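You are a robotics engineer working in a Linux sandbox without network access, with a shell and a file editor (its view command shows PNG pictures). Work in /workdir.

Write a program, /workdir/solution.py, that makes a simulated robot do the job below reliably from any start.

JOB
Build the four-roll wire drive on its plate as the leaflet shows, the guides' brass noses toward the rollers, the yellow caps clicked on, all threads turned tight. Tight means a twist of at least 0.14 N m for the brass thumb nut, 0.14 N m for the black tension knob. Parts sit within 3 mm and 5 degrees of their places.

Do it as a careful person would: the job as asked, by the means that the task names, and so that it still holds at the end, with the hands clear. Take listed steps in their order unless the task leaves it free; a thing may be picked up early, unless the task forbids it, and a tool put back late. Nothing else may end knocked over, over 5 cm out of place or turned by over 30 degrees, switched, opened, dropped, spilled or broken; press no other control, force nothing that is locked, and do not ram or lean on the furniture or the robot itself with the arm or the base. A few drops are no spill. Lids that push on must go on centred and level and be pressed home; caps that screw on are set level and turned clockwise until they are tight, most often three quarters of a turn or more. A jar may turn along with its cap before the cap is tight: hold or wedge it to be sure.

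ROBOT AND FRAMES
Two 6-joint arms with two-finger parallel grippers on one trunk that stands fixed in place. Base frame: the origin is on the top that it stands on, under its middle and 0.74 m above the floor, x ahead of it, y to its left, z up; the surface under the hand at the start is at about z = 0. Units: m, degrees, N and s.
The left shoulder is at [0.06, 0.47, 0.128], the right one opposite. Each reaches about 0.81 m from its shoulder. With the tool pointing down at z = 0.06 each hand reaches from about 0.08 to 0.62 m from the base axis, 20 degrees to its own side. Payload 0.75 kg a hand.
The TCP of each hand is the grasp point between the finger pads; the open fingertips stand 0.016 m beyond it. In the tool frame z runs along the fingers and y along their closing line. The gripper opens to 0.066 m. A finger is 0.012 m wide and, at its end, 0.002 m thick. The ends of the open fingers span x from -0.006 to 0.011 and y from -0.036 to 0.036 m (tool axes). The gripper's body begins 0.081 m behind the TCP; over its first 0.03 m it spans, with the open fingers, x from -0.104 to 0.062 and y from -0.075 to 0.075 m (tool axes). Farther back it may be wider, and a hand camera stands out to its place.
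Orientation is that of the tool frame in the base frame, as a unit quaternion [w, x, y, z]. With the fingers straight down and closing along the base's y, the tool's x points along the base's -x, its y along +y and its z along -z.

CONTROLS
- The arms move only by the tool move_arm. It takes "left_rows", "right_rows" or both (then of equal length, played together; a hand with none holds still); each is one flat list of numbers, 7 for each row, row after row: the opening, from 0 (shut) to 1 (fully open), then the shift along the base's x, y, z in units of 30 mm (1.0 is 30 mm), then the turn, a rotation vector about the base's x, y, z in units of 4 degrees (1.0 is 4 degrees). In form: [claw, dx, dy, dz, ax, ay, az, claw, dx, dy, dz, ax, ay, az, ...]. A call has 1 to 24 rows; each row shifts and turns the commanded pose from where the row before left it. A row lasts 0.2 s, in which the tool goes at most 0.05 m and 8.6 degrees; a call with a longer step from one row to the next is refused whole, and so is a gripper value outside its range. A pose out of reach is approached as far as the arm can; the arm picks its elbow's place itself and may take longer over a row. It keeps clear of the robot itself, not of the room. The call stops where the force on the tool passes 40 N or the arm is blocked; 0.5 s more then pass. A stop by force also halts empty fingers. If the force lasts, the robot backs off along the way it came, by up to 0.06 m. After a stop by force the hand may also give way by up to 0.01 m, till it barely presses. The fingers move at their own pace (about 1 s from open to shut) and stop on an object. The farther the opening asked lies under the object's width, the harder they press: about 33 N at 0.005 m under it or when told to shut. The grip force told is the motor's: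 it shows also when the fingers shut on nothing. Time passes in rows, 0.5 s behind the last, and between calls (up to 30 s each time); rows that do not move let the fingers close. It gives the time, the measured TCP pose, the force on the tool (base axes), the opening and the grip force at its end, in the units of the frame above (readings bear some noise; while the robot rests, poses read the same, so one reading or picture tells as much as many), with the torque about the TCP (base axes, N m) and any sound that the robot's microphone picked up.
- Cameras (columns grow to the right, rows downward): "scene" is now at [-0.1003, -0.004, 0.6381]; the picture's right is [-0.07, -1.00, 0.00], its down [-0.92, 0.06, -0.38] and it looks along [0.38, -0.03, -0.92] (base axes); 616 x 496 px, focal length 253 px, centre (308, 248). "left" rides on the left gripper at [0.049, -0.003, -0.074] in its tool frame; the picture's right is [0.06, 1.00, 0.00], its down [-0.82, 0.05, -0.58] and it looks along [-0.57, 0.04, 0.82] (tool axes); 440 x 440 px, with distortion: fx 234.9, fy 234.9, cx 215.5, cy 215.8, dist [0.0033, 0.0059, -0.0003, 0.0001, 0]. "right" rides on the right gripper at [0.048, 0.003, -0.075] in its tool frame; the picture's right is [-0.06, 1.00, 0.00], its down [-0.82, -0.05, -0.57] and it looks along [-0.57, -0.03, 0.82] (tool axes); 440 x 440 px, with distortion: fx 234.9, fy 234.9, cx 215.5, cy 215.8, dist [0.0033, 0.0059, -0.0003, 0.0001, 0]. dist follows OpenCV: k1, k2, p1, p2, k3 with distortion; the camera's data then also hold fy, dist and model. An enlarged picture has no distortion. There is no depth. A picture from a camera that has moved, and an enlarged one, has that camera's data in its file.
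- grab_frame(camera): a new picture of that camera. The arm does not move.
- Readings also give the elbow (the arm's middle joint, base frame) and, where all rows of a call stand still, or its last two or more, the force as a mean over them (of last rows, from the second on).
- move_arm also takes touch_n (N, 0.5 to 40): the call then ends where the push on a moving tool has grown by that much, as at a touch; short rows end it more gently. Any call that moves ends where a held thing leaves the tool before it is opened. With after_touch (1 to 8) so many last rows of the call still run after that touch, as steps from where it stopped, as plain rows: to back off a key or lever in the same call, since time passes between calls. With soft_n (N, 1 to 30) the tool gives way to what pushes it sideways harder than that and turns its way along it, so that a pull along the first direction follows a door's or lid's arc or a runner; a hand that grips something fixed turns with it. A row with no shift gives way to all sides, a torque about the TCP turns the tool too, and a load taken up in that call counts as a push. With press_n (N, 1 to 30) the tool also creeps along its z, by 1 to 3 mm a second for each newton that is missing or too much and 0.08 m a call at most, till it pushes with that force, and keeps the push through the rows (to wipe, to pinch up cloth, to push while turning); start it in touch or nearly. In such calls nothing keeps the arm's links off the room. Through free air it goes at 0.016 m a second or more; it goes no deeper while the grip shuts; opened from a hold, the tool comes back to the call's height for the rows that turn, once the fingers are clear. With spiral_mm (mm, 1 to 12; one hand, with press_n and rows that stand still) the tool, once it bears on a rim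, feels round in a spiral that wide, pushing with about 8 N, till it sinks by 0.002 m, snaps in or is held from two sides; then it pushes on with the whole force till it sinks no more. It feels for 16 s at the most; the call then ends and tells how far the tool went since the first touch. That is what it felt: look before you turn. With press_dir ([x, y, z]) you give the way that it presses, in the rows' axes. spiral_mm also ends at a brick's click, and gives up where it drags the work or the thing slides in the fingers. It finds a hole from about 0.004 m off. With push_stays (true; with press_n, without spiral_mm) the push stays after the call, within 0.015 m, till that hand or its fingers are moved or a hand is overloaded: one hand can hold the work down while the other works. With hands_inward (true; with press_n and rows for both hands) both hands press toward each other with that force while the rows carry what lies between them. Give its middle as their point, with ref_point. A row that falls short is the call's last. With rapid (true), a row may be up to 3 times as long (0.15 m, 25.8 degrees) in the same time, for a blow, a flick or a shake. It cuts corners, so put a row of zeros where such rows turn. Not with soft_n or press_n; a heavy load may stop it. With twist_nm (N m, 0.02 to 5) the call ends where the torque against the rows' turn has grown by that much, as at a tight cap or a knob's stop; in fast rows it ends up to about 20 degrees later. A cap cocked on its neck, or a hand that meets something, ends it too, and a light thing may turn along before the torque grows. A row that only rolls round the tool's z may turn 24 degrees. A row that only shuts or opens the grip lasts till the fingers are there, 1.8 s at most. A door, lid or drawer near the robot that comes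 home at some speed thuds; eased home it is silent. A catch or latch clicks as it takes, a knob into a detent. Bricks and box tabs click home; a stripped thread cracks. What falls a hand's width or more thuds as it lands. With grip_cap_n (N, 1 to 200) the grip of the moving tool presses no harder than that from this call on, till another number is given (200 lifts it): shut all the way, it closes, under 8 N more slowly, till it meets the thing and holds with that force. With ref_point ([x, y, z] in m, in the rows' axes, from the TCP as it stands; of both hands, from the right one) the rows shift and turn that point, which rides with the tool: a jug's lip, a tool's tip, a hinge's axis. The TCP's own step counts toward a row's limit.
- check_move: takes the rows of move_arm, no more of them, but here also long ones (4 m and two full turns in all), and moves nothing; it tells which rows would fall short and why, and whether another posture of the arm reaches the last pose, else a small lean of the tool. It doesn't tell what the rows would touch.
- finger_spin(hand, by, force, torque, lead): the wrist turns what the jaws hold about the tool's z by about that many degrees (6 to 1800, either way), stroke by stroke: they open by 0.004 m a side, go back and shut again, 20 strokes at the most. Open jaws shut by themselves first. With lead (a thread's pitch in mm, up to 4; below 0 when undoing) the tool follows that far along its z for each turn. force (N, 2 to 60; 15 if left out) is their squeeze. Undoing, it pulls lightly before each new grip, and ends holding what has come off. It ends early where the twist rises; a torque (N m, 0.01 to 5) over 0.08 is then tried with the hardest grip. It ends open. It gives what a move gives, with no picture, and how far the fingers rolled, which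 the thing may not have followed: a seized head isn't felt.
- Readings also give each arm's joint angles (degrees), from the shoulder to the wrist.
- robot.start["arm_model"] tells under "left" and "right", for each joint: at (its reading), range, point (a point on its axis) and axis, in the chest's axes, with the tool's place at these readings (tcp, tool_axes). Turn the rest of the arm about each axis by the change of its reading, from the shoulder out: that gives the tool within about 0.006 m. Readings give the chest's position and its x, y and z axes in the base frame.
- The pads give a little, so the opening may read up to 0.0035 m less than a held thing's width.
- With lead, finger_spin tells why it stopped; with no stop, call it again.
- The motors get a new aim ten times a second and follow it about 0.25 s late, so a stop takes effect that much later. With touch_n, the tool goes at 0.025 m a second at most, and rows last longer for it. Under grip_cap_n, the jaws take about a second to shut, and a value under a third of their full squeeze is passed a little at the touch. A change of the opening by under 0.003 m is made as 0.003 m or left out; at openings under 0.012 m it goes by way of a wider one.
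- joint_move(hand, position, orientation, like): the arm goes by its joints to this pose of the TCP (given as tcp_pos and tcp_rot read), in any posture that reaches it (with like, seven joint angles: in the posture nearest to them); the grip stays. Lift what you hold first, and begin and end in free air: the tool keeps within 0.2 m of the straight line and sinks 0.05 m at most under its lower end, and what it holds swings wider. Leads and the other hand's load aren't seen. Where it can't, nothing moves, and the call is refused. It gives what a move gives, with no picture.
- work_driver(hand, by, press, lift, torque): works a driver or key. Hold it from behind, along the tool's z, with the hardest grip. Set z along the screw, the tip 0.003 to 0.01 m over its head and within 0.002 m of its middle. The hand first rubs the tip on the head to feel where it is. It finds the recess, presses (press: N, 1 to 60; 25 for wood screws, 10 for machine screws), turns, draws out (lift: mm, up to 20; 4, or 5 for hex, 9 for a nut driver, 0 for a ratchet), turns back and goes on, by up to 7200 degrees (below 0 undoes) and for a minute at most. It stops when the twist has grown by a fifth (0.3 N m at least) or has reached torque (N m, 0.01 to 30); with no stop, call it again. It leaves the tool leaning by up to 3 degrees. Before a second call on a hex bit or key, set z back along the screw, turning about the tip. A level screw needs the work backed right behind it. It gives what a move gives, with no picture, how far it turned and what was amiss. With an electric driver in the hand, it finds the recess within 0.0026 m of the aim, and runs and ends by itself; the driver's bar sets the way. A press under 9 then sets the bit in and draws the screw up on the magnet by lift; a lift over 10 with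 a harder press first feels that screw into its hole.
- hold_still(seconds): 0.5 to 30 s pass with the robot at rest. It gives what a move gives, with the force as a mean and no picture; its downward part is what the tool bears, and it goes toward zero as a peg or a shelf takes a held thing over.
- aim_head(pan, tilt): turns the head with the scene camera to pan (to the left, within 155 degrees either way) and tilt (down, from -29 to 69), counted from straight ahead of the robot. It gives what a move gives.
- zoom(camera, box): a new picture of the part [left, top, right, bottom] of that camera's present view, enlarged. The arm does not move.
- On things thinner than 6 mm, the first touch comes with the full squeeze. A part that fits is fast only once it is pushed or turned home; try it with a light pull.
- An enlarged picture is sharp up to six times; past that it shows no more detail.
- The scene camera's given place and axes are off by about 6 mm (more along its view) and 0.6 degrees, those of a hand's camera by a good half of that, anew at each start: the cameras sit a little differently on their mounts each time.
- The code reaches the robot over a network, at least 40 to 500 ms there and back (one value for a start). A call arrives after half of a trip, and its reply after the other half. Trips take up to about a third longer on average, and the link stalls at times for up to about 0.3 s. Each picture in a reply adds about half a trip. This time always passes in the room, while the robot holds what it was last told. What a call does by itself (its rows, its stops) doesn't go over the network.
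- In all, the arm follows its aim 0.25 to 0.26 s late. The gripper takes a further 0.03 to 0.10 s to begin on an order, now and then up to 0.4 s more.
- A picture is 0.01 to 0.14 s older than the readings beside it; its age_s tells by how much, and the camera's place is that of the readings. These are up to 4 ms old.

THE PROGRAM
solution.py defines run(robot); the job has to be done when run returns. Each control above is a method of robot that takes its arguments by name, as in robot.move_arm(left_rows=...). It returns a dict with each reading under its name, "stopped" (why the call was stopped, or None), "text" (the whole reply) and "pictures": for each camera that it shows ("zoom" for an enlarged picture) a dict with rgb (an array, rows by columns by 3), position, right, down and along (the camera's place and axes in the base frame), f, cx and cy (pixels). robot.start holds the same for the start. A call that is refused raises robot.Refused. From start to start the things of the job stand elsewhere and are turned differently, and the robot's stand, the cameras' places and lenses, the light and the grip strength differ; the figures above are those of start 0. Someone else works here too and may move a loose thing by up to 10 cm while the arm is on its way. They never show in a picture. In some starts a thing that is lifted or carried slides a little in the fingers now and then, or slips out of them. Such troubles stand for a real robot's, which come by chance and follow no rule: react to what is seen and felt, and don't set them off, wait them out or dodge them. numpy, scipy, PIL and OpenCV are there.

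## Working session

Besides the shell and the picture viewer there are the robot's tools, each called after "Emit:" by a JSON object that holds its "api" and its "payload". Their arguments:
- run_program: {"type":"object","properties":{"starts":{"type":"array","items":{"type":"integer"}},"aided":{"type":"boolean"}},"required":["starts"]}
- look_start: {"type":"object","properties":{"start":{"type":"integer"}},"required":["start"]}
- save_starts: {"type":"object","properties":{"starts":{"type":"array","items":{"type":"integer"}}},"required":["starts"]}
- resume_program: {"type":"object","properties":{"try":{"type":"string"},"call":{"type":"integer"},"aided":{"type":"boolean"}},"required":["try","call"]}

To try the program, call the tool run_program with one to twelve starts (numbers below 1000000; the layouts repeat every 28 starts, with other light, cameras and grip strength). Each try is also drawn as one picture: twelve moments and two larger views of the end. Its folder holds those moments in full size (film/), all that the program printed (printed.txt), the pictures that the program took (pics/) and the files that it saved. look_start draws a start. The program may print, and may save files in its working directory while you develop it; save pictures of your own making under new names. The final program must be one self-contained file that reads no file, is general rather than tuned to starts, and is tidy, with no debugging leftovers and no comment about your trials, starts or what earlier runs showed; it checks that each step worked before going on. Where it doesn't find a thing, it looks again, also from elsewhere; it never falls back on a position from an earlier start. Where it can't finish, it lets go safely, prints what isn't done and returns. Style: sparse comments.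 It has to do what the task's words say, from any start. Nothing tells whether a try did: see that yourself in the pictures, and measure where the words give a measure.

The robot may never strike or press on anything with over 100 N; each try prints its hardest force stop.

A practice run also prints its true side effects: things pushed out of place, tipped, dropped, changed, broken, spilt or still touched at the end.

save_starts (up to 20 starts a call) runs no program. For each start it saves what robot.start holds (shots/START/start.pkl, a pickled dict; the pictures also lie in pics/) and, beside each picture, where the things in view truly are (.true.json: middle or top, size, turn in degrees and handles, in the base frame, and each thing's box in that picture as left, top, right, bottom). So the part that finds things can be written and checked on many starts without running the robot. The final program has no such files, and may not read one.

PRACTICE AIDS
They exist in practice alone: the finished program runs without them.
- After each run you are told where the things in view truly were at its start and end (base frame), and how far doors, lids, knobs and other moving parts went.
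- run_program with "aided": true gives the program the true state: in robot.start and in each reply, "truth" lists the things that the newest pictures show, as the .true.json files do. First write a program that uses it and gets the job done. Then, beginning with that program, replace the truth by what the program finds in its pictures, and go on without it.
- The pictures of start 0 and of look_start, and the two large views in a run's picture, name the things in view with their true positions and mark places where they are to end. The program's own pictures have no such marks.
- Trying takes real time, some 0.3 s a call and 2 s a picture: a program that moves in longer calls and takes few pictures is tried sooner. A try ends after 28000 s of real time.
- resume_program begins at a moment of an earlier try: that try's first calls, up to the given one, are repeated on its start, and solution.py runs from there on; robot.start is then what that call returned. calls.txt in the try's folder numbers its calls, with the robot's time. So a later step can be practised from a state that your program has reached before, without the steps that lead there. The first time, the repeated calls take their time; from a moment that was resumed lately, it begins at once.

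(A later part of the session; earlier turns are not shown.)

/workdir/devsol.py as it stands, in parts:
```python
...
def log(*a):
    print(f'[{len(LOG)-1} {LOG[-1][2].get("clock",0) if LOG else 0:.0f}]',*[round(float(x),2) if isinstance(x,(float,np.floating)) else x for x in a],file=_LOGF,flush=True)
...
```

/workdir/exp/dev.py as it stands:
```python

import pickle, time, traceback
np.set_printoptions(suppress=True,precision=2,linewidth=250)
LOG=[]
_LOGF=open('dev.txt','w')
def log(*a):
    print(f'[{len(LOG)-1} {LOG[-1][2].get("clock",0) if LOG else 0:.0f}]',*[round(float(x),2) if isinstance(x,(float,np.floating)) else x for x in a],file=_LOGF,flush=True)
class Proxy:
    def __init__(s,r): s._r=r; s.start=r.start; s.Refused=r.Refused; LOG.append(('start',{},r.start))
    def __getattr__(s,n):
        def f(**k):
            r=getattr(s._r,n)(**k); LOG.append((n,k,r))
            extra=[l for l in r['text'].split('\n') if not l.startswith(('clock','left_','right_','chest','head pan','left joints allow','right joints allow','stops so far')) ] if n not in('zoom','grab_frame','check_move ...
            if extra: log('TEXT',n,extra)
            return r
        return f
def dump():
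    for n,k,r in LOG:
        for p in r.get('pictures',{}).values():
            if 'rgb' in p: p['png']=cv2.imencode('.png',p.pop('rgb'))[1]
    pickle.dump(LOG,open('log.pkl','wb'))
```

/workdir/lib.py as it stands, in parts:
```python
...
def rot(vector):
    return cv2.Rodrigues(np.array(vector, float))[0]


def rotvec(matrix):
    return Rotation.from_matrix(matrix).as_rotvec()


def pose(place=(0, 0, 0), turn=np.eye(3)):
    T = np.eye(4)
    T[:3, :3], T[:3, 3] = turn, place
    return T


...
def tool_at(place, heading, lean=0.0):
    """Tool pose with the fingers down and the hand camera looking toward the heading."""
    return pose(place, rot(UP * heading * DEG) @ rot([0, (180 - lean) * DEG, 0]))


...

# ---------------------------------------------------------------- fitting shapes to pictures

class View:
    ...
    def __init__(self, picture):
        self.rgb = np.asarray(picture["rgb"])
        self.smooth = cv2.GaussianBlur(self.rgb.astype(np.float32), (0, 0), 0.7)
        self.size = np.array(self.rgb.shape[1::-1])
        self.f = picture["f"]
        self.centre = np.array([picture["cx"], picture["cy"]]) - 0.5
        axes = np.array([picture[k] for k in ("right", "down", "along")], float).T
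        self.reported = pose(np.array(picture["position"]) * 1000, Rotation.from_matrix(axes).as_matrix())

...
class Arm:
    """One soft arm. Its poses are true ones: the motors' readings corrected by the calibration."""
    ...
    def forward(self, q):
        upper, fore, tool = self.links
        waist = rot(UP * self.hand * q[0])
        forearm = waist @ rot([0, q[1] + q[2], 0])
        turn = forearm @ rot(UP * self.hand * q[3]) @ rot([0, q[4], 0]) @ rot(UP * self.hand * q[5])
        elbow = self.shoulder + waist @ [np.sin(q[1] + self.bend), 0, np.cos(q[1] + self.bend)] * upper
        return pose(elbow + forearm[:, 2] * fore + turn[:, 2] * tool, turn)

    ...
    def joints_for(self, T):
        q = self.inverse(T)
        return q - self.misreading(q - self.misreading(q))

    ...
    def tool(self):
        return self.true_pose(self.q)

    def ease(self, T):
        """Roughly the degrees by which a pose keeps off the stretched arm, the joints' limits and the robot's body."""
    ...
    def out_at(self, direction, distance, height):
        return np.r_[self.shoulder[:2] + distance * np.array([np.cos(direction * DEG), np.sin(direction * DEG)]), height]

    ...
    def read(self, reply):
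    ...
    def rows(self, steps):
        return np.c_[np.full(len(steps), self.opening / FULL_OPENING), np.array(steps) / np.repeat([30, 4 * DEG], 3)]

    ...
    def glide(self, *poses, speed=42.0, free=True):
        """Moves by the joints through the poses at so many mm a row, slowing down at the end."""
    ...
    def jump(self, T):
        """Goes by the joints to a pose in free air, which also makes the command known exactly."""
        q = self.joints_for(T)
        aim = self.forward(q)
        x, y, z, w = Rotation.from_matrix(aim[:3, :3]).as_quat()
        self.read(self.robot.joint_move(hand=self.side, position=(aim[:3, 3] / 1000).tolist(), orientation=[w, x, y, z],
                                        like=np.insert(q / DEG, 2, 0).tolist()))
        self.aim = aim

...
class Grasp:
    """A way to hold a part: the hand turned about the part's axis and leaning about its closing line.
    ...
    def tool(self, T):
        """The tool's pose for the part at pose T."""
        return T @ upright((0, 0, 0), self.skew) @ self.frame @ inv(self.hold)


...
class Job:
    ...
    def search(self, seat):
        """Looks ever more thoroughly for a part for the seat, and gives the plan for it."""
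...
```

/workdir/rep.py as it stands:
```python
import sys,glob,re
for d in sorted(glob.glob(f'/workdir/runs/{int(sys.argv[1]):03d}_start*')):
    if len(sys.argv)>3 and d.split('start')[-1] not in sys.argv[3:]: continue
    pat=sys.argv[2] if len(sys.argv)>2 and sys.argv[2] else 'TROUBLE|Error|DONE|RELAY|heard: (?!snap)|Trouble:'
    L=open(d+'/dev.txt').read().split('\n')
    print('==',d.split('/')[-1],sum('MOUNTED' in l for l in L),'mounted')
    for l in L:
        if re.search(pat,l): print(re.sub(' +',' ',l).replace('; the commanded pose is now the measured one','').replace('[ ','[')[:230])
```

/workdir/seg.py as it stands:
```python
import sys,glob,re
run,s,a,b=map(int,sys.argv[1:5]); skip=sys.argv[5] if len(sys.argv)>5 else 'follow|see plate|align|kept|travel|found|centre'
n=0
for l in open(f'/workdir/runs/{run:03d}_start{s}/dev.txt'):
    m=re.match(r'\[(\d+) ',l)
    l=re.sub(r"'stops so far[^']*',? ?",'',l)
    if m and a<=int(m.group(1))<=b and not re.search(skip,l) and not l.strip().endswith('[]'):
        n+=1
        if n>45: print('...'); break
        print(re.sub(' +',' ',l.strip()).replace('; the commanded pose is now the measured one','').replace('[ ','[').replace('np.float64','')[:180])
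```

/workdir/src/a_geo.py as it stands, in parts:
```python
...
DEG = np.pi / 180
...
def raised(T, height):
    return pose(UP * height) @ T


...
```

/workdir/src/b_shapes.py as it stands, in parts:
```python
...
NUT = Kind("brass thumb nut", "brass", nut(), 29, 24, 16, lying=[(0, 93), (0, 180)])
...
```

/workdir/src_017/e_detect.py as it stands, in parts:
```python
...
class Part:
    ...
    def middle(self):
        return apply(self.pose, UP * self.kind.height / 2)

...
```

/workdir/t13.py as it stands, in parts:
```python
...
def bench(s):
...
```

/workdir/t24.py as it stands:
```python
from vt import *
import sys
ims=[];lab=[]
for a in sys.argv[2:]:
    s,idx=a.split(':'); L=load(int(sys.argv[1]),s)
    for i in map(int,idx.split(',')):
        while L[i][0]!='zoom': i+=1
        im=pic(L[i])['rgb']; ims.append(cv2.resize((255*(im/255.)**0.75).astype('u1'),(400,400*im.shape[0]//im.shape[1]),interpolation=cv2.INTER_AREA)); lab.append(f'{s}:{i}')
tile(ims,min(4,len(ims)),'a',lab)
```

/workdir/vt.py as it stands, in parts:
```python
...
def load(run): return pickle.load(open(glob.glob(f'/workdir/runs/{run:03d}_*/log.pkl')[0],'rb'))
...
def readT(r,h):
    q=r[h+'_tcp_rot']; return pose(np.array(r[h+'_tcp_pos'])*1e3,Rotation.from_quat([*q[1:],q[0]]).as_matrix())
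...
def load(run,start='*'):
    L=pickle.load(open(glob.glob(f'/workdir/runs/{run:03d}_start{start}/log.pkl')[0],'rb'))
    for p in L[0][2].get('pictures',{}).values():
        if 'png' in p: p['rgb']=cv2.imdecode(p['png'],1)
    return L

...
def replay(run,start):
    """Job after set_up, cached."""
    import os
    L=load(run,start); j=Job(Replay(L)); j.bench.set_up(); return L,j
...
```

```bash
cd /workdir && cat > t43.py <<'E'
from vt import *
out=pickle.load(open(glob.glob('runs/018_start*/reach.pkl')[0],'rb'))[700:]
k=0
for turn in range(-60,270,30):
    row=[]
    for lean in (0,10,-10,20,-20,30,-30,-45,50):
        t=out[k][2]; k+=1
        row.append(f"{lean}:"+('OK' if 'every row' in t else 'alt' if 'another posture' in t else '-'))
    print(turn,' '.join(row))
L,j=replay(20,12)
a=j.bench.arms[1]; print(a.errors)
part=[p for p in j.bench.parts if p.kind is NUT and p.middle[0]<100][0]; print(part.middle)
for lean in (0,-10,-20,-30,-45):
    for turn in (60,75,90,105,120):
        g=Grasp(NUT,turn,lean); T=g.tool(part.pose)
        print(lean,turn,round(a.ease(T),1),round(a.ease(raised(T,42)),1),(a.joints_for(T)/DEG).round(0),(a.joints_for(raised(T,42))/DEG).round(0), a.forward(a.joints_for(T))[:3,3].round(0))
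E
python t43.py
```

```text
-60 0:- 10:- -10:- 20:- -20:- 30:- -30:- -45:- 50:alt
-30 0:- 10:- -10:- 20:- -20:- 30:- -30:- -45:- 50:-
0 0:- 10:- -10:- 20:- -20:- 30:- -30:- -45:- 50:-
30 0:- 10:- -10:- 20:- -20:- 30:- -30:- -45:- 50:-
60 0:- 10:- -10:- 20:- -20:- 30:- -30:- -45:- 50:-
90 0:- 10:- -10:OK 20:- -20:OK 30:- -30:OK -45:OK 50:-
120 0:- 10:- -10:- 20:- -20:- 30:- -30:- -45:- 50:-
150 0:- 10:- -10:- 20:- -20:- 30:- -30:- -45:- 50:-
180 0:- 10:- -10:- 20:- -20:- 30:- -30:- -45:- 50:-
210 0:- 10:- -10:- 20:- -20:- 30:- -30:- -45:- 50:-
240 0:- 10:- -10:- 20:- -20:- 30:- -30:- -45:- 50:alt
[ 1.48  0.63 -0.49 -3.55 -0.45 -4.86 -0.04 -0.    0.03]
[  49.29 -351.74   14.49]
0 60 -11.2 -11.2 [ 94. -36. 162.   4.  55.  40.] [ 94. -43. 156.   4.  68.  40.] [  42. -356.   32.]
0 75 -7.2 -6.8 [ 94. -36. 162.   4.  55.  25.] [ 94. -43. 156.   4.  68.  25.] [  42. -356.   32.]
0 90 -7.5 -1.7 [ 94. -36. 162.   4.  55.  10.] [ 94. -43. 156.   4.  68.  10.] [  42. -356.   32.]
0 105 -7.0 3.6 [ 94. -36. 162.   4.  55.  -5.] [ 94. -43. 156.   4.  68.  -5.] [  42. -356.   32.]
0 120 -6.5 0.1 [ 94. -36. 162.   4.  55. -20.] [ 94. -43. 156.   4.  68. -20.] [  42. -356.   32.]
-10 60 -10.5 -10.4 [ 86. -27. 157.   9.  59.  29.] [ 86. -34. 152.   8.  71.  30.] [  43. -352.   33.]
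-10 75 -6.6 -6.6 [ 89. -26. 156.   7.  59.  18.] [ 89. -33. 151.   6.  72.  19.] [  42. -353.   33.]
-10 90 -4.0 -2.0 [ 92. -25. 156.   4.  59.   8.] [ 92. -33. 151.   4.  72.   9.] [  42. -353.   32.]
-10 105 -3.8 2.9 [ 96. -25. 156.   2.  59.  -2.] [ 96. -33. 151.   2.  72.  -2.] [  42. -354.   32.]
-10 120 -4.1 -0.9 [ 99. -26. 157.  -0.  59. -12.] [ 99. -33. 151.   0.  72. -13.] [  42. -355.   32.]
-20 60 -9.8 -9.8 [ 81. -17. 152.  12.  64.  22.] [ 81. -25. 148.  11.  76.  24.] [  43. -349.   33.]
-20 75 -6.4 -6.4 [ 86. -16. 151.   8.  65.  15.] [ 86. -23. 147.   8.  76.  16.] [  42. -350.   33.]
-20 90 -2.1 -2.1 [ 92. -15. 151.   5.  65.   7.] [ 92. -23. 147.   5.  76.   8.] [  41. -351.   32.]
-20 105 2.4 2.5 [ 97. -16. 151.   1.  65.   0.] [ 97. -23. 147.   1.  76.  -0.] [  41. -353.   32.]
-20 120 -1.6 -1.6 [103. -16. 152.  -2.  64.  -7.] [103. -24. 147.  -2.  76.  -8.] [  41. -355.   31.]
-30 60 -9.1 -9.2 [ 77.  -8. 148.  13.  69.  18.] [ 77. -16. 144.  13.  80.  20.] [  44. -346.   33.]
-30 75 -6.0 -6.0 [ 84.  -7. 146.   9.  70.  12.] [ 84. -14. 143.   9.  81.  13.] [  42. -347.   33.]
-30 90 -2.0 -2.0 [ 91.  -6. 146.   5.  71.   7.] [ 91. -14. 142.   5.  82.   7.] [  41. -349.   32.]
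-30 105 2.3 2.4 [ 98.  -6. 146.   1.  71.   1.] [ 98. -14. 142.   1.  81.   1.] [  40. -351.   32.]
-30 120 -1.9 -2.0 [105.  -7. 147.  -3.  70.  -4.] [105. -15. 143.  -3.  81.  -5.] [  40. -354.   31.]
-45 60 -8.0 -8.1 [ 74.   5. 141.  15.  78.  14.] [ 74.  -2. 139.  14.  88.  15.] [  45. -342.   32.]
-45 75 -5.0 -5.1 [ 82.   7. 139.  10.  79.  10.] [ 82.  -1. 137.  10.  89.  11.] [  43. -344.   32.]
-45 90 -1.3 -1.4 [ 91.   7. 139.   5.  80.   6.] [ 91.  -1. 136.   5.  89.   6.] [  40. -346.   31.]
-45 105 2.7 2.7 [ 99.   7. 139.   0.  80.   2.] [ 99.  -1. 137.   0.  89.   2.] [  39. -349.   31.]
-45 120 -2.1 -2.2 [108.   6. 140.  -4.  79.  -1.] [108.  -1. 138.  -4.  89.  -3.] [  38. -352.   30.]
```

```bash
cd /workdir && python rep.py 20 'CLICK|heard' 8 1 3 9 | cut -c1-170 | head -50; python seg.py 020 9 612 636 'see plate|hold kept' | cut -c1-200 | head -24
```

```text
== 020_start1 18 mounted
[424 642] TEXT move_arm ['heard: snap']
[433 654] CLICK 16 ['snap'] [19.56 36.4 39.04]
[470 708] TEXT move_arm ['heard: snap']
[471 709] CLICK 16 ['snap'] [19.12 -39.47 37.75]
== 020_start3 18 mounted
[442 547] TEXT move_arm ['heard: snap']
[443 548] CLICK 16 ['snap'] [19.73 37.29 37.58]
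[480 596] TEXT move_arm ['heard: snap']
[481 597] CLICK 16 ['snap'] [17.77 -38.87 37.25]
== 020_start8 18 mounted
[455 656] TEXT move_arm ['heard: snap']
[464 667] CLICK 16 ['snap'] [19.1 38.65 38.86]
[510 725] TEXT move_arm ['heard: snap']
[511 726] CLICK 16 ['snap'] [17.99 -39.46 37.82]
== 020_start9 18 mounted
[454 614] TEXT move_arm ['heard: snap']
[455 615] CLICK 16 ['snap'] [20.58 37.32 38.79]
[485 655] TEXT move_arm ['heard: snap']
[498 667] CLICK 16 ['snap'] [18.15 -39.67 38.82]
[612 0] hold 7 0.59 140 [0.27 0.07 -5.21 -0.48 -0.84 -0.96] width 22.7
[613 0] align [2.04 -3.61] 8.01 -0.0
[614 860] follow right 1 q [65. 45. 41. 0. 92. 4.] way [0. 1. 0. -1. 1. 0.] lag [0.26 1.41 -0.67 0.25 0.44 0.18] dq [-0.04 0.58 -1.11 0.03 0.57 -0. ] err [0.88 1.19 0.21]
[615 0] align [-0.59 -0.43] 5.61 -0.0
[616 862] follow right 3 q [65. 45. 40. 1. 93. 4.] way [0. 0. 0. 1. 1. 0.] lag [0.26 1.62 -0.64 0.1 0.36 0.15] dq [-0.04 -0.01 -1.08 0.11 0.44 -0.03] err [0.75 1.6 5.81]
[617 0] align [-1.03 -1.84] 11.13 -0.0
[618 864] follow right 1 q [65. 46. 38. 0. 95. 4.] way [0. 1. 0. 0. 1. 0.] lag [0.28 1.74 -1.31 -0.01 1.08 0.18] dq [-0.02 0.8 -1.76 -0.13 1.11 -0. ] err [1.16 0.9 1.35]
[619 0] align [-1.08 -0.57] 6.31 0.0
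[620 865] follow right 3 q [65. 47. 36. 0. 95. 4.] way [0. 0. 0. 1. 1. 0.] lag [0.25 1.67 -0.71 -0.03 0.1 0.08] dq [-0.06 -0.01 -1.16 -0.03 0.09 -0.1 ] err [1.87 2.48 6.21]
[621 0] align [-1.93 -2.79] 12.24 0.0
[622 867] follow right 3 q [65. 48. 35. 0. 96. 4.] way [0. 1. 0. 1. 1. 0.] lag [0.26 1.42 -0.32 -0.06 0.16 0.09] dq [-0.04 0.37 -0.77 -0.06 0.13 -0.09] err [1.31 1.29 0.38]
[623 0] align [-1.04 -1.04] 5.89 0.0
[624 869] follow right 3 q [65. 48. 34. 1. 97. 4.] way [0. 0. 0. 1. 1. 0.] lag [0.26 1.88 -1.18 0.04 0.37 0.22] dq [-0.04 0.14 -1.63 0.05 0.33 0.04] err [1.61 3. 7.1 ]
[625 0] align [-1.58 -3.03] 12.95 0.0
[626 871] follow right 1 q [65. 49. 31. 0. 100. 4.] way [0. 1. 0. 0. 1. 0.] lag [0.29 1.6 -1.81 -0.04 1.49 0.22] dq [-0.01 0.45 -2.26 -0.15 1.4 0.04] err [1.11 0.79 7.27]
[627 0] align [-1.02 -0.53] 12.48 0.0
[628 873] follow right 3 q [65. 52. 27. 0. 102. 4.] way [0. 1. 0. 1. 1. 0.] lag [0.28 2.43 -3.25 -0.06 1.94 0.15] dq [-0.02 1.25 -3.69 -0.06 1.81 -0.03] err [1.68 2.64 6.66]
[629 0] align [-1.65 -2.37] 11.46 0.0
[630 875] follow right 3 q [65. 54. 24. 0. 104. 4.] way [0. 1. 0. 1. 1. 0.] lag [0.29 2.87 -2.44 -0.06 1.13 0.12] dq [-0.01 1.69 -2.88 -0.05 0.95 -0.06] err [1.72 2.99 -2.1 ]
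[631 0] align [-1.96 -3.11] 3.32 0.0
[632 876] follow right 3 q [65. 57. 18. 0. 107. 4.] way [0. 0. 0. 1. 1. 0.] lag [0.29 4.62 -5. -0.19 2.65 0.16] dq [-0.02 2.87 -5.45 -0.17 2.43 -0.02] err [2.04 2.67 -0.99]
[633 0] align [-1.52 -1.86] 2.33 0.0
[634 878] follow right 3 q [65. 60. 12. 0. 110. 4.] way [0. 0. 0. 1. 1. 0.] lag [0.27 3.34 -3.49 -0.17 1.7 0.11] dq [-0.04 1.58 -3.93 -0.13 1.43 -0.07] err [1.78 1.98 3.71]
[634 878] TROUBLE brass thumb nut (front right) the brass thumb nut (front right) could not be lined up
```

```bash
cd /workdir && python seg.py 020 1 414 434 'see plate|hold kept|follow' | cut -c1-200 | head -24;  python seg.py 020 1 452 472 'see plate|hold kept|follow' | cut -c1-200 | head -24; python - <<'E'
import pickle,numpy as np
for st,rg in ((1,range(419,435)),(8,range(452,457)),(9,range(483,487))):
  L=pickle.load(open(f'runs/020_start{st}/log.pkl','rb'))
  for i in rg:
    n,k,r=L[i]
    if n=='move_arm':
        s='left' if 'left_rows' in k else 'right'
        print(st,i,len(k[s+'_rows'])//7,round(k[s+'_rows'][0],2),r[s+'_tcp_pos'],r[s+'_width'],r[s+'_ft_force'],r.get('heard'))
E
```

```text
[415 0] align [0.21 0.03] 4.21 0.0
[416 635] PUSH yellow axle cap (rear left) [-0.15 0.42 27.98 0.02 0.32 0.08] [1. 0. -0.6]
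[417 0] hold 2 0.8 183 [1.87 -0.02 -0.33 0.05 0.12 -0.47] width 24.7
[418 0] ENTERED 32 [0.03 -0.27 27.75 -0.64 -0.32 0.05] [1. 0. -0.6]
[423 0] PRESSED 3 24 [0.43 -0.44 25.64 -0.35 -0.1 -0. ] [2.6 -2.5 1.4]
[424 642] TEXT move_arm ['heard: snap']
[426 0] INSPECT yellow axle cap (rear left) 0.94
[428 0] over cap [1.11 -1.38 -21.95] [2.09 -2.51 0. ]
[430 0] over cap [-1.33 1.61 -22. ] [-0.36 0.49 0. ]
[433 654] CLICK 16 ['snap'] [19.56 36.4 39.04]
[453 0] align [0.25 0.27] 5.76 0.0
[454 690] PUSH yellow axle cap (rear right) [0.29 -0.14 26.7 -0.19 0.57 0.04] [0.1 -1.8 -1.3]
[456 0] ENTERED 32 [0.03 0.14 27.13 -0.57 0.72 -0.08] [0.1 -1.8 -1.3]
[460 0] hold 7 0.59 132 [1.27 0.15 2.82 -0.29 2.41 -0.42] width 25.0
[461 0] PRESSED 3 24 [0.2 0.04 26.19 -0.31 -0. -0.11] [-0.6 -0.3 -1.6]
[464 0] INSPECT yellow axle cap (rear right) 0.94
[466 0] over cap [3.74 -8.41 -17.04] [4.44 -9.41 0. ]
[468 0] over cap [-1.07 2.21 -16.76] [-0.38 1.24 0. ]
[470 708] TEXT move_arm ['heard: snap']
[471 709] CLICK 16 ['snap'] [19.12 -39.47 37.75]
1 419 5 0.0 [0.3367, 0.1583, 0.0855] 0.0247 [0.5, 0.2, 2.3] None
1 420 4 0.0 [0.3367, 0.1584, 0.0854] 0.0247 [1.0, -1.0, 8.7] None
1 421 1 0.0 [0.3367, 0.1584, 0.0855] 0.0247 [2.6, -2.5, 1.4] None
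1 424 1 0.53 [0.3366, 0.1585, 0.0856] 0.0348 [1.8, -2.7, -0.3] snap
1 425 7 0.53 [0.3367, 0.1583, 0.1163] 0.0348 [1.2, -0.8, 0.7] None
1 427 1 0.0 [0.3368, 0.1585, 0.1163] 0.0 [1.2, -2.1, 0.7] None
1 429 4 0.0 [0.3389, 0.1557, 0.1161] 0.0 [1.4, -2.4, 0.1] None
1 431 9 0.0 [0.3389, 0.1553, 0.0961] 0.0 [-0.5, 0.3, 4.1] None
1 432 4 0.0 [0.3389, 0.1554, 0.096] 0.0 [0.0, 2.3, 22.2] None
1 433 1 0.0 [0.3389, 0.1553, 0.096] 0.0 [0.8, -1.7, 3.0] None
1 434 9 0.0 [0.3399, 0.1541, 0.1151] 0.0 [2.3, -2.2, 0.5] None
8 452 1 0.0 [0.3345, 0.0996, 0.0868] 0.025 [-0.3, 0.0, 1.8] None
8 455 1 0.53 [0.3345, 0.1001, 0.0868] 0.0349 [-0.6, 0.0, -0.9] snap
8 456 7 0.53 [0.3346, 0.1003, 0.1179] 0.0349 [1.1, -0.8, 1.0] None
9 484 5 0.0 [0.3319, 0.0404, 0.089] 0.0246 [-4.1, -6.0, -3.2] None
9 485 4 0.0 [0.3318, 0.0408, 0.0874] 0.0246 [3.3, 7.5, 11.3] snap
9 486 1 0.0 [0.3319, 0.0406, 0.0876] 0.0246 [3.6, 8.2, 2.6] None
```

```bash
cd /workdir && cat > exp/ladder.py <<'E'

def run(robot):
    robot=Proxy(robot)
    try:
        arms=[Arm(robot,s,[]) for s in ('left','right')]
        for arm in arms: arm.jump(arm.park)
        def check(arm,poses):
            P=[arm.aim,*poses]
            steps=[np.r_[(b - a)[:3, 3], rotvec(b[:3, :3] @ a[:3, :3].T)] for a, b in zip(P, P[1:])]
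            t=robot.check_move(**{arm.side+'_rows':arm.rows(steps).ravel().tolist()})['text']
            m=re.search(r'fall short: row (\d+)',t)
            return (int(m[1])-1 if m else None),t
        def ladder(arm):
            out=[]
            for q0,q1 in ((-10,55),(70,55),(30,20)):
                q=np.array([q0,q1,35,0,min(110,180-q1-35),0])*DEG; T=arm.forward(q)
                w=T[:3,3]-T[:3,2]*arm.links[2]-arm.shoulder; r=np.linalg.norm(w); full=sum(arm.links[:2])
                at=lambda x: pose(w/r*(full-r+x))@T
                xs=np.arange(-6,16,1.0); k,t=check(arm,[T]+[at(x) for x in xs])
                if not k: out.append(np.nan); log(t[:150]); continue
                xs=xs[k-1]+np.r_[-4,-3,np.arange(-2,1,0.15)]; k,t=check(arm,[T]+[at(x) for x in xs])
                out.append(xs[k-1] if k else np.nan)
            return np.array(out)
        rng=np.random.default_rng(1)
        for arm in arms:
            log(arm.side,'first jump',ladder(arm))
            arm.jump(arm.park); log('again',ladder(arm))
            for k in range(4):
                T=tool_at(arm.out_at(rng.uniform(20,60),rng.uniform(300,520),rng.uniform(150,200)),arm.hand*40+rng.uniform(-70,70),rng.uniform(-10,20)) if arm.hand>0 else tool_at(arm.out_at(-rng.uniform(20,60),rng.uniform(300,520),rng.uniform(150,200)),-40+rng.uniform(-70,70),rng.uniform(-10,20))
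                arm.glide(T); log('glide',ladder(arm))
                arm.jump(raised(arm.tool,10)); log('jump',ladder(arm))
            arm.jump(arm.park)
        arm=arms[1]; arm.jump(tool_at((120,-250,200),70))
        for op in (24,40,66):
            arm.opening=op
            for d in (97,60,20):
                for lean in (-15,-25,-45):
                    row=[]
                    for tw in (-15,-7,0,7,15):
                        rs=np.arange(140,107,-1.5)
                        k,t=check(arm,[tool_at(arm.out_at(d,170,200),d+tw,lean)]+[tool_at(arm.out_at(d,r,32),d+tw,lean) for r in rs])
                        row.append(rs[k-1] if k else np.nan)
                    log('stand',op,d,lean,np.array(row))
    except Exception: log(traceback.format_exc())
    finally: dump()
E
cat lib.py exp/dev.py exp/ladder.py > solution.py
```

```text
(no output)
```

Emit:
{"api": "run_program", "payload": {"starts": [0], "aided": true}}

```text
start 0: the program ran to its end; ended at 89 s after 278 calls; force stops 0; side effects: none; picture: runs/021_start0/film.png
truly, at the start (base frame, m): cream drive gear middle [0.284, 0.35, 0.011], turned 120.0 degrees; black hub gear middle [0.349, 0.236, 0.011], turned 141.0 degrees; red feed roller middle [0.457, -0.173, 0.006], turned 170.0 degrees; black hub gear middle [0.165, -0.004, 0.011], turned -100.0 degrees; red feed roller middle [0.306, -0.36, 0.006], turned 38.0 degrees; black hub gear middle [0.391, 0.063, 0.011], turned -35.0 degrees; green pressure roller middle [0.286, -0.496, 0.006], turned -139.0 degrees; black hub gear middle [0.112, 0.064, 0.011], turned -41.0 degrees; green pressure roller middle [0.462, -0.355, 0.006], turned -104.0 degrees; blue inlet guide middle [0.34, 0.159, 0.016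], turned 124.0 degrees; white middle guide middle [0.426, 0.211, 0.016], turned -50.0 degrees; orange outlet guide middle [0.225, 0.078, 0.016], turned -172.0 degrees; brass thumb nut middle [0.401, -0.277, 0.015], turned -102.0 degrees; brass thumb nut middle [0.217, -0.182, 0.015], turned 89.0 degrees; yellow axle cap middle [0.207, -0.37, 0.007], turned 125.0 degrees; yellow axle cap middle [0.372, -0.34, 0.007], turned 112.0 degrees
truly, at the end (base frame, m): cream drive gear middle [0.284, 0.35, 0.011], turned 120.0 degrees; black hub gear middle [0.349, 0.236, 0.011], turned 141.0 degrees; red feed roller middle [0.457, -0.173, 0.006], turned 170.0 degrees; black hub gear middle [0.165, -0.004, 0.011], turned -100.0 degrees; red feed roller middle [0.306, -0.36, 0.006], turned 38.0 degrees; black hub gear middle [0.391, 0.063, 0.011], turned -35.0 degrees; green pressure roller middle [0.286, -0.496, 0.006], turned -139.0 degrees; black hub gear middle [0.112, 0.064, 0.011], turned -41.0 degrees; green pressure roller middle [0.462, -0.355, 0.006], turned -104.0 degrees; blue inlet guide middle [0.34, 0.159, 0.016], turned 124.0 degrees; white middle guide middle [0.426, 0.211, 0.016], turned -50.0 degrees; orange outlet guide middle [0.225, 0.078, 0.016], turned -172.0 degrees; brass thumb nut middle [0.401, -0.277, 0.015], turned -102.0 degrees; brass thumb nut middle [0.217, -0.182, 0.015], turned 89.0 degrees; yellow axle cap middle [0.207, -0.37, 0.007], turned 125.0 degrees; yellow axle cap middle [0.372, -0.34, 0.007], turned 112.0 degrees
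```

```bash
cd /workdir && grep -v -E "follow|TEXT" runs/021_start0/dev.txt | cut -c1-200 | head -60
```

```text
[8 0] left first jump [3.25 3.1  3.2 ]
[15 0] again [ nan 3.55 2.9 ]
[22 0] glide [ nan 3.25 2.6 ]
[29 0] jump [nan 3.7 2.6]
[36 0] glide [ nan 3.8  2.95]
[43 0] jump [3.55 3.35 2.9 ]
[50 0] glide [ nan 3.35 2.9 ]
[57 0] jump [ nan 3.35 2.9 ]
[64 0] glide [nan 3.2 2.6]
[71 0] jump [nan 3.5 2.9]
[78 0] right first jump [3.25 3.25 2.5 ]
[85 0] again [3.25 3.25 2.65]
[92 0] glide [3.7 3.1 2.2]
[99 0] jump [3.7  3.25 2.45]
[106 0] glide [3.85 2.6  2.5 ]
[113 0] jump [3.85 3.55 2.65]
[120 0] glide [ nan 2.5  2.65]
[127 0] jump [3.85 3.1  2.2 ]
[134 0] glide [ nan 3.25 2.65]
[141 0] jump [3.85 3.25 2.8 ]
[148 0] stand 24 97 -15 [117.5 113.  119.  123.5 129.5]
[153 0] stand 24 97 -25 [114.5 113.  117.5 122.  128. ]
[158 0] stand 24 97 -45 [116.  116.  120.5 125.  129.5]
[163 0] stand 24 60 -15 [131.  125.  120.5 114.5 120.5]
[168 0] stand 24 60 -25 [129.5 125.  120.5 116.  114.5]
[173 0] stand 24 60 -45 [131.  126.5 120.5 117.5 116. ]
[178 0] stand 24 20 -15 [123.5 116.  120.5 125.  131. ]
[183 0] stand 24 20 -25 [119.  116.  120.5 125.  129.5]
[188 0] stand 24 20 -45 [120.5 117.5 122.  126.5 132.5]
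[193 0] stand 40 97 -15 [117.5 113.  119.  123.5 129.5]
[198 0] stand 40 97 -25 [114.5 113.  117.5 122.  128. ]
[203 0] stand 40 97 -45 [116.  116.  120.5 125.  129.5]
[208 0] stand 40 60 -15 [131.  125.  120.5 114.5 120.5]
[213 0] stand 40 60 -25 [129.5 125.  120.5 116.  114.5]
[218 0] stand 40 60 -45 [131.  126.5 120.5 117.5 116. ]
[223 0] stand 40 20 -15 [123.5 116.  120.5 125.  131. ]
[228 0] stand 40 20 -25 [119.  116.  120.5 125.  129.5]
[233 0] stand 40 20 -45 [120.5 117.5 122.  126.5 132.5]
[238 0] stand 66 97 -15 [117.5 113.  119.  123.5 129.5]
[243 0] stand 66 97 -25 [114.5 113.  117.5 122.  128. ]
[248 0] stand 66 97 -45 [116.  116.  120.5 125.  129.5]
[253 0] stand 66 60 -15 [131.  125.  120.5 114.5 120.5]
[258 0] stand 66 60 -25 [129.5 125.  120.5 116.  114.5]
[263 0] stand 66 60 -45 [131.  126.5 120.5 117.5 116. ]
[268 0] stand 66 20 -15 [123.5 116.  120.5 125.  131. ]
[273 0] stand 66 20 -25 [119.  116.  120.5 125.  129.5]
[278 0] stand 66 20 -45 [120.5 117.5 122.  126.5 132.5]
```

```bash
cd /workdir && cat > t44.py <<'E'
from vt import *
L=load(20,0); aim=None
for i,(n,k,r) in enumerate(L[:375]):
    if n=='joint_move' and k['hand']=='left':
        o=k['orientation']; aim=pose(np.array(k['position'])*1e3,Rotation.from_quat([*o[1:],o[0]]).as_matrix())
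    if n=='move_arm' and 'left_rows' in k:
        for row in np.reshape(k['left_rows'],(-1,7)): aim=pose(aim[:3,3]+row[1:4]*30,rot(row[4:]*4*DEG)@aim[:3,:3])
        print(i,(aim-readT(r,'left'))[:3,3].round(0),end='; ')
    if r.get('stopped'): print('\nSTOP',i,r['stopped'])
s=open('exp/ladder.py').read()
a=s.index('        rng=np'); b=s.index('    except Exception')
s=s[:a]+f'        arms[0].aim=np.array({aim.tolist()}); log(ladder(arms[0])); arms[0].jump(raised(arms[0].tool,10)); log(ladder(arms[0]))\n'+s[b:]
s=s.replace('        for arm in arms: arm.jump(arm.park)\n','').replace('(-10,55)','(10,55)')
st=dict(L[0][2]); st['pictures']={c:{k:(v if k!='rgb' else np.zeros((4,4,3),'u1')) for k,v in p.items() if k!='png'} for c,p in st['pictures'].items()}
s=s.replace('    try:\n',f'    robot.start=pickle.loads({pickle.dumps(st)!r})\n    now=robot._r.start\n    try:\n',1).replace('        def check(','        arms[0].read(now)\n        def check(',1)
open('solution.py','w').write(open('lib.py').read()+open('exp/dev.py').read()+s)
E
python t44.py; sed -n 372,377p runs/020_start0/calls.txt | cut -c1-100
```

```text
6 [ 2. -3. 15.]; 8 [-1. -0. 15.]; 10 [ 1. -4.  8.]; 12 [ 1. -2. 11.]; 14 [-0.  1.  4.]; 27 [ 5. -1.  6.]; 29 [ 4. -2.  6.]; 31 [ 3. -1.  4.]; 32 [ 3. -1.  4.]; 33 [ 3. -1.  4.]; 34 [ 3. -1.  4.]; 35 [ 3. -1.  3.]; 36 [ 4. -1.  5.]; 38 [ 4. -1. 22.]; 41 [ 2. -3. 13.]; 43 [ 2. -2. 18.]; 45 [ 2. -3. 17.]; 47 [ 1. -2. 14.]; 49 [ 2. -2. 15.]; 51 [ 1. -1. 23.]; 53 [ 0. -2. 24.]; 56 [ 1. -3. 18.]; 57 [0. 1. 0.]; 58 [ 2. -2. 15.]; 61 [0. 1. 0.]; 62 [ 2. -3. 17.]; 65 [ 1. -2. 17.]; 66 [ 2. -1. 12.]; 68 [-2.  2. 11.]; 69 [2. 1. 2.]; 
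STOP 79 stopped in row 5 (right hand): the held thing left the tool; the commanded pose is now the measured one
151 [4. 0. 6.]; 153 [ 4. -2.  7.]; 155 [ 4. -2.  8.]; 156 [ 3. -1.  7.]; 157 [ 4. -2.  7.]; 158 [ 4. -2.  8.]; 160 [ 2. -0. 19.]; 163 [ 3. -0. 14.]; 165 [ 3.  0. 19.]; 167 [ 3. -1. 15.]; 169 [ 2. -0. 17.]; 172 [ 3. -2. 17.]; 173 [ 1.  2. -0.]; 174 [ 3. -2. 17.]; 177 [ 3. -1. 15.]; 178 [ 3.  0. 17.]; 180 [3. 3. 2.]; 
STOP 290 stopped in row 6 (right hand): the held thing left the tool; the commanded pose is now the measured one

STOP 304 stopped in row 6 (right hand): the held thing left the tool; the commanded pose is now the measured one
364 [ 5. -0.  9.]; 366 [ 4. -1.  9.]; 368 [ 4. -1.  7.]; 369 [ 5. -1.  8.]; 370 [ 5. -2. 11.]; 371 [ 4. -0.  6.]; 372 [ 4. -0.  6.]; 373 [ 3. -0.  9.]; 372 564.6 s move_arm
373 566.5 s move_arm
374 566.7 s zoom
375 571.2 s move_arm
376 571.4 s zoom
377 572.0 s zoom
```

```bash
cd /workdir && python seg.py 020 0 179 203 'see plate|hold kept|follow' | cut -c1-170 | head -32; echo; python seg.py 020 5 217 224 'see plate|hold kept' | cut -c1-230 | head; echo; python seg.py 020 12 318 345 'see plate|hold kept|follow' | cut -c1-170 | head -20; python t24.py 20 0:182,184,190,196
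```

```text
[179 0] INSPECT black hub gear (rear left) 0.94
[179 0] MOUNTED black hub gear (rear left)
[179 0] plan black hub gear (rear right) right [390.95 66.66 -0.03] pick 75 20 9.67 38.0
[179 0] travel left [(24.0), (24.0), (24.0), (24.0), (24.0)]
[180 288] travel right [(24.0), (24.0), (24.0), (24.0), (24.0)]
[182 0] found black hub gear [390.32 65.28 0.28] 0 0.77 [0.89 0.79 0. ]
[182 0] plan black hub gear (rear right) right [390.32 65.28 0.28] pick 75 20 9.06 38.0
[184 0] at part 0.0 0.0 [390.32 65.28 0.28] [0. -0. 0.]
[184 0] TROUBLE black hub gear (rear right) the black hub gear is not between the fingers
[186 300] plan black hub gear (rear right) right [390.32 65.28 0.28] pick 75 20 9.06 38.0
[188 0] found black hub gear [390.17 65.06 0.5 ] 0 0.75 [0.91 0.8 0. ]
[188 0] plan black hub gear (rear right) right [390.17 65.06 0.5 ] pick 75 20 8.97 38.0
[190 0] at part 0.0 0.0 [390.17 65.06 0.5 ] [0. -0. -0.]
[190 0] TROUBLE black hub gear (rear right) the black hub gear is not between the fingers
[192 309] plan black hub gear (rear right) right [390.17 65.06 0.5 ] pick 75 20 8.97 38.0
[194 0] found black hub gear [390.5 65.3 0.26] 0 0.75 [0.9 0.8 0. ]
[194 0] plan black hub gear (rear right) right [390.5 65.3 0.26] pick 75 20 9.06 38.0
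[196 0] at part 0.0 0.0 [390.5 65.3 0.26] [0. -0. 0.]
[196 0] TROUBLE black hub gear (rear right) the black hub gear is not between the fingers
[198 317] plan black hub gear (rear right) right [390.5 65.3 0.26] pick 75 20 9.06 38.0
[200 0] found black hub gear [390.34 65.43 0.43] 0 0.75 [0.89 0.79 0. ]
[200 0] plan black hub gear (rear right) right [390.34 65.43 0.43] pick 75 20 9.26 38.0
[202 0] at part 0.92 0.91 [390.43 65.24 0.31] [0.1 -0.19 -0.11]
[202 0] centre [-1.08 -0.58 -5.68]
[203 324] centre [-0.01 0.29 -1.88]

[217 304] follow right 1 q [68. 56. 21. 5. 107. 38.] way [0. 0. 0. 0. 1. 0.] lag [0.17 2.86 -3.28 -0.02 2.04 0.03] dq [0.02 1.19 -3.64 0.05 1.86 -0.05] err [0.59 1.9 6.58]
[218 0] align [-0.59 -1.86] 12.25 -0.0
[219 305] follow right 1 q [68. 60. 14. 5. 111. 39.] way [0. 1. 0. 0. 1. 0.] lag [0.15 3.93 -6.26 0.13 3.73 0.12] dq [0. 2.75 -6.62 0.2 3.5 0.03] err [0.22 1.39 5.79]
[220 0] align [0.48 -0.72] 10.55 -0.0
[221 306] TEXT move_arm ['right hand out of reach, approached as far as the arm can: row 1 (row 1: the arm is stretched; short by 0.004 m and 1.0 degrees)']
[221 306] TROUBLE red feed roller (front left) the right arm did not get there: out of reach
[224 311] follow right 3 q [68. 48. 37. 5. 96. 24.] way [1. 1. 1. 1. -1. -1.] lag [-0.32 1.11 0.16 -0.15 -0.08 0.17] dq [-0.1 -0.06 0.33 0.1 -0.32 -0.28] err [0.6 -0.06 -1.08]

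[318 440] PUSH white middle guide (middle) [0.66 0.04 4.75 0.51 -0.89 0.3 ] [-2.1 4.5 -2. ]
[319 0] hold 1 0.8 277 [-0.42 -0.01 1.31 -0.14 -0.45 0.18] width 12.6
[320 0] ENTERED 10 [0.76 0.16 5.43 0.58 -0.92 0.44] [-2.1 4.5 -2. ]
[324 0] hold 7 0.77 264 [-0.45 -0.03 1.35 -0.23 -0.5 0.08] width 12.6
[325 0] PRESSED 3 0 [0.58 -0.1 3.51 0.06 -0.26 0.18] [-3.2 5.7 -1.2]
[328 0] hold 7 0.79 274 [-0.46 -0.01 1.37 -0.06 -0.57 0.09] width 12.6
[329 0] PRESSED 4 0 [0.75 0.22 3.5 0.19 -0.61 0.38] [-2.5 6. -1.7]
[332 0] hold 7 0.76 263 [-0.42 0.01 1.37 0.11 -0.81 0.25] width 12.6
[333 0] PRESSED 7 0 [1.08 -0.2 3.08 0.04 -0.67 0.92] [-3. 5.6 -2.1]
[333 0] TROUBLE white middle guide (middle) the white middle guide (middle) did not go home
[338 0] align [0.69 0.66] 6.41 0.01
[340 0] align [-0.16 0.09] 6.29 -0.05
[341 463] PUSH white middle guide (middle) [1.01 0.34 5.14 0.1 -0.65 -0.02] [-2.8 6.1 -1.4]
[343 0] ENTERED 10 [1.06 0.24 5.18 0.23 -0.78 0.21] [-2.8 6.1 -1.4]
```

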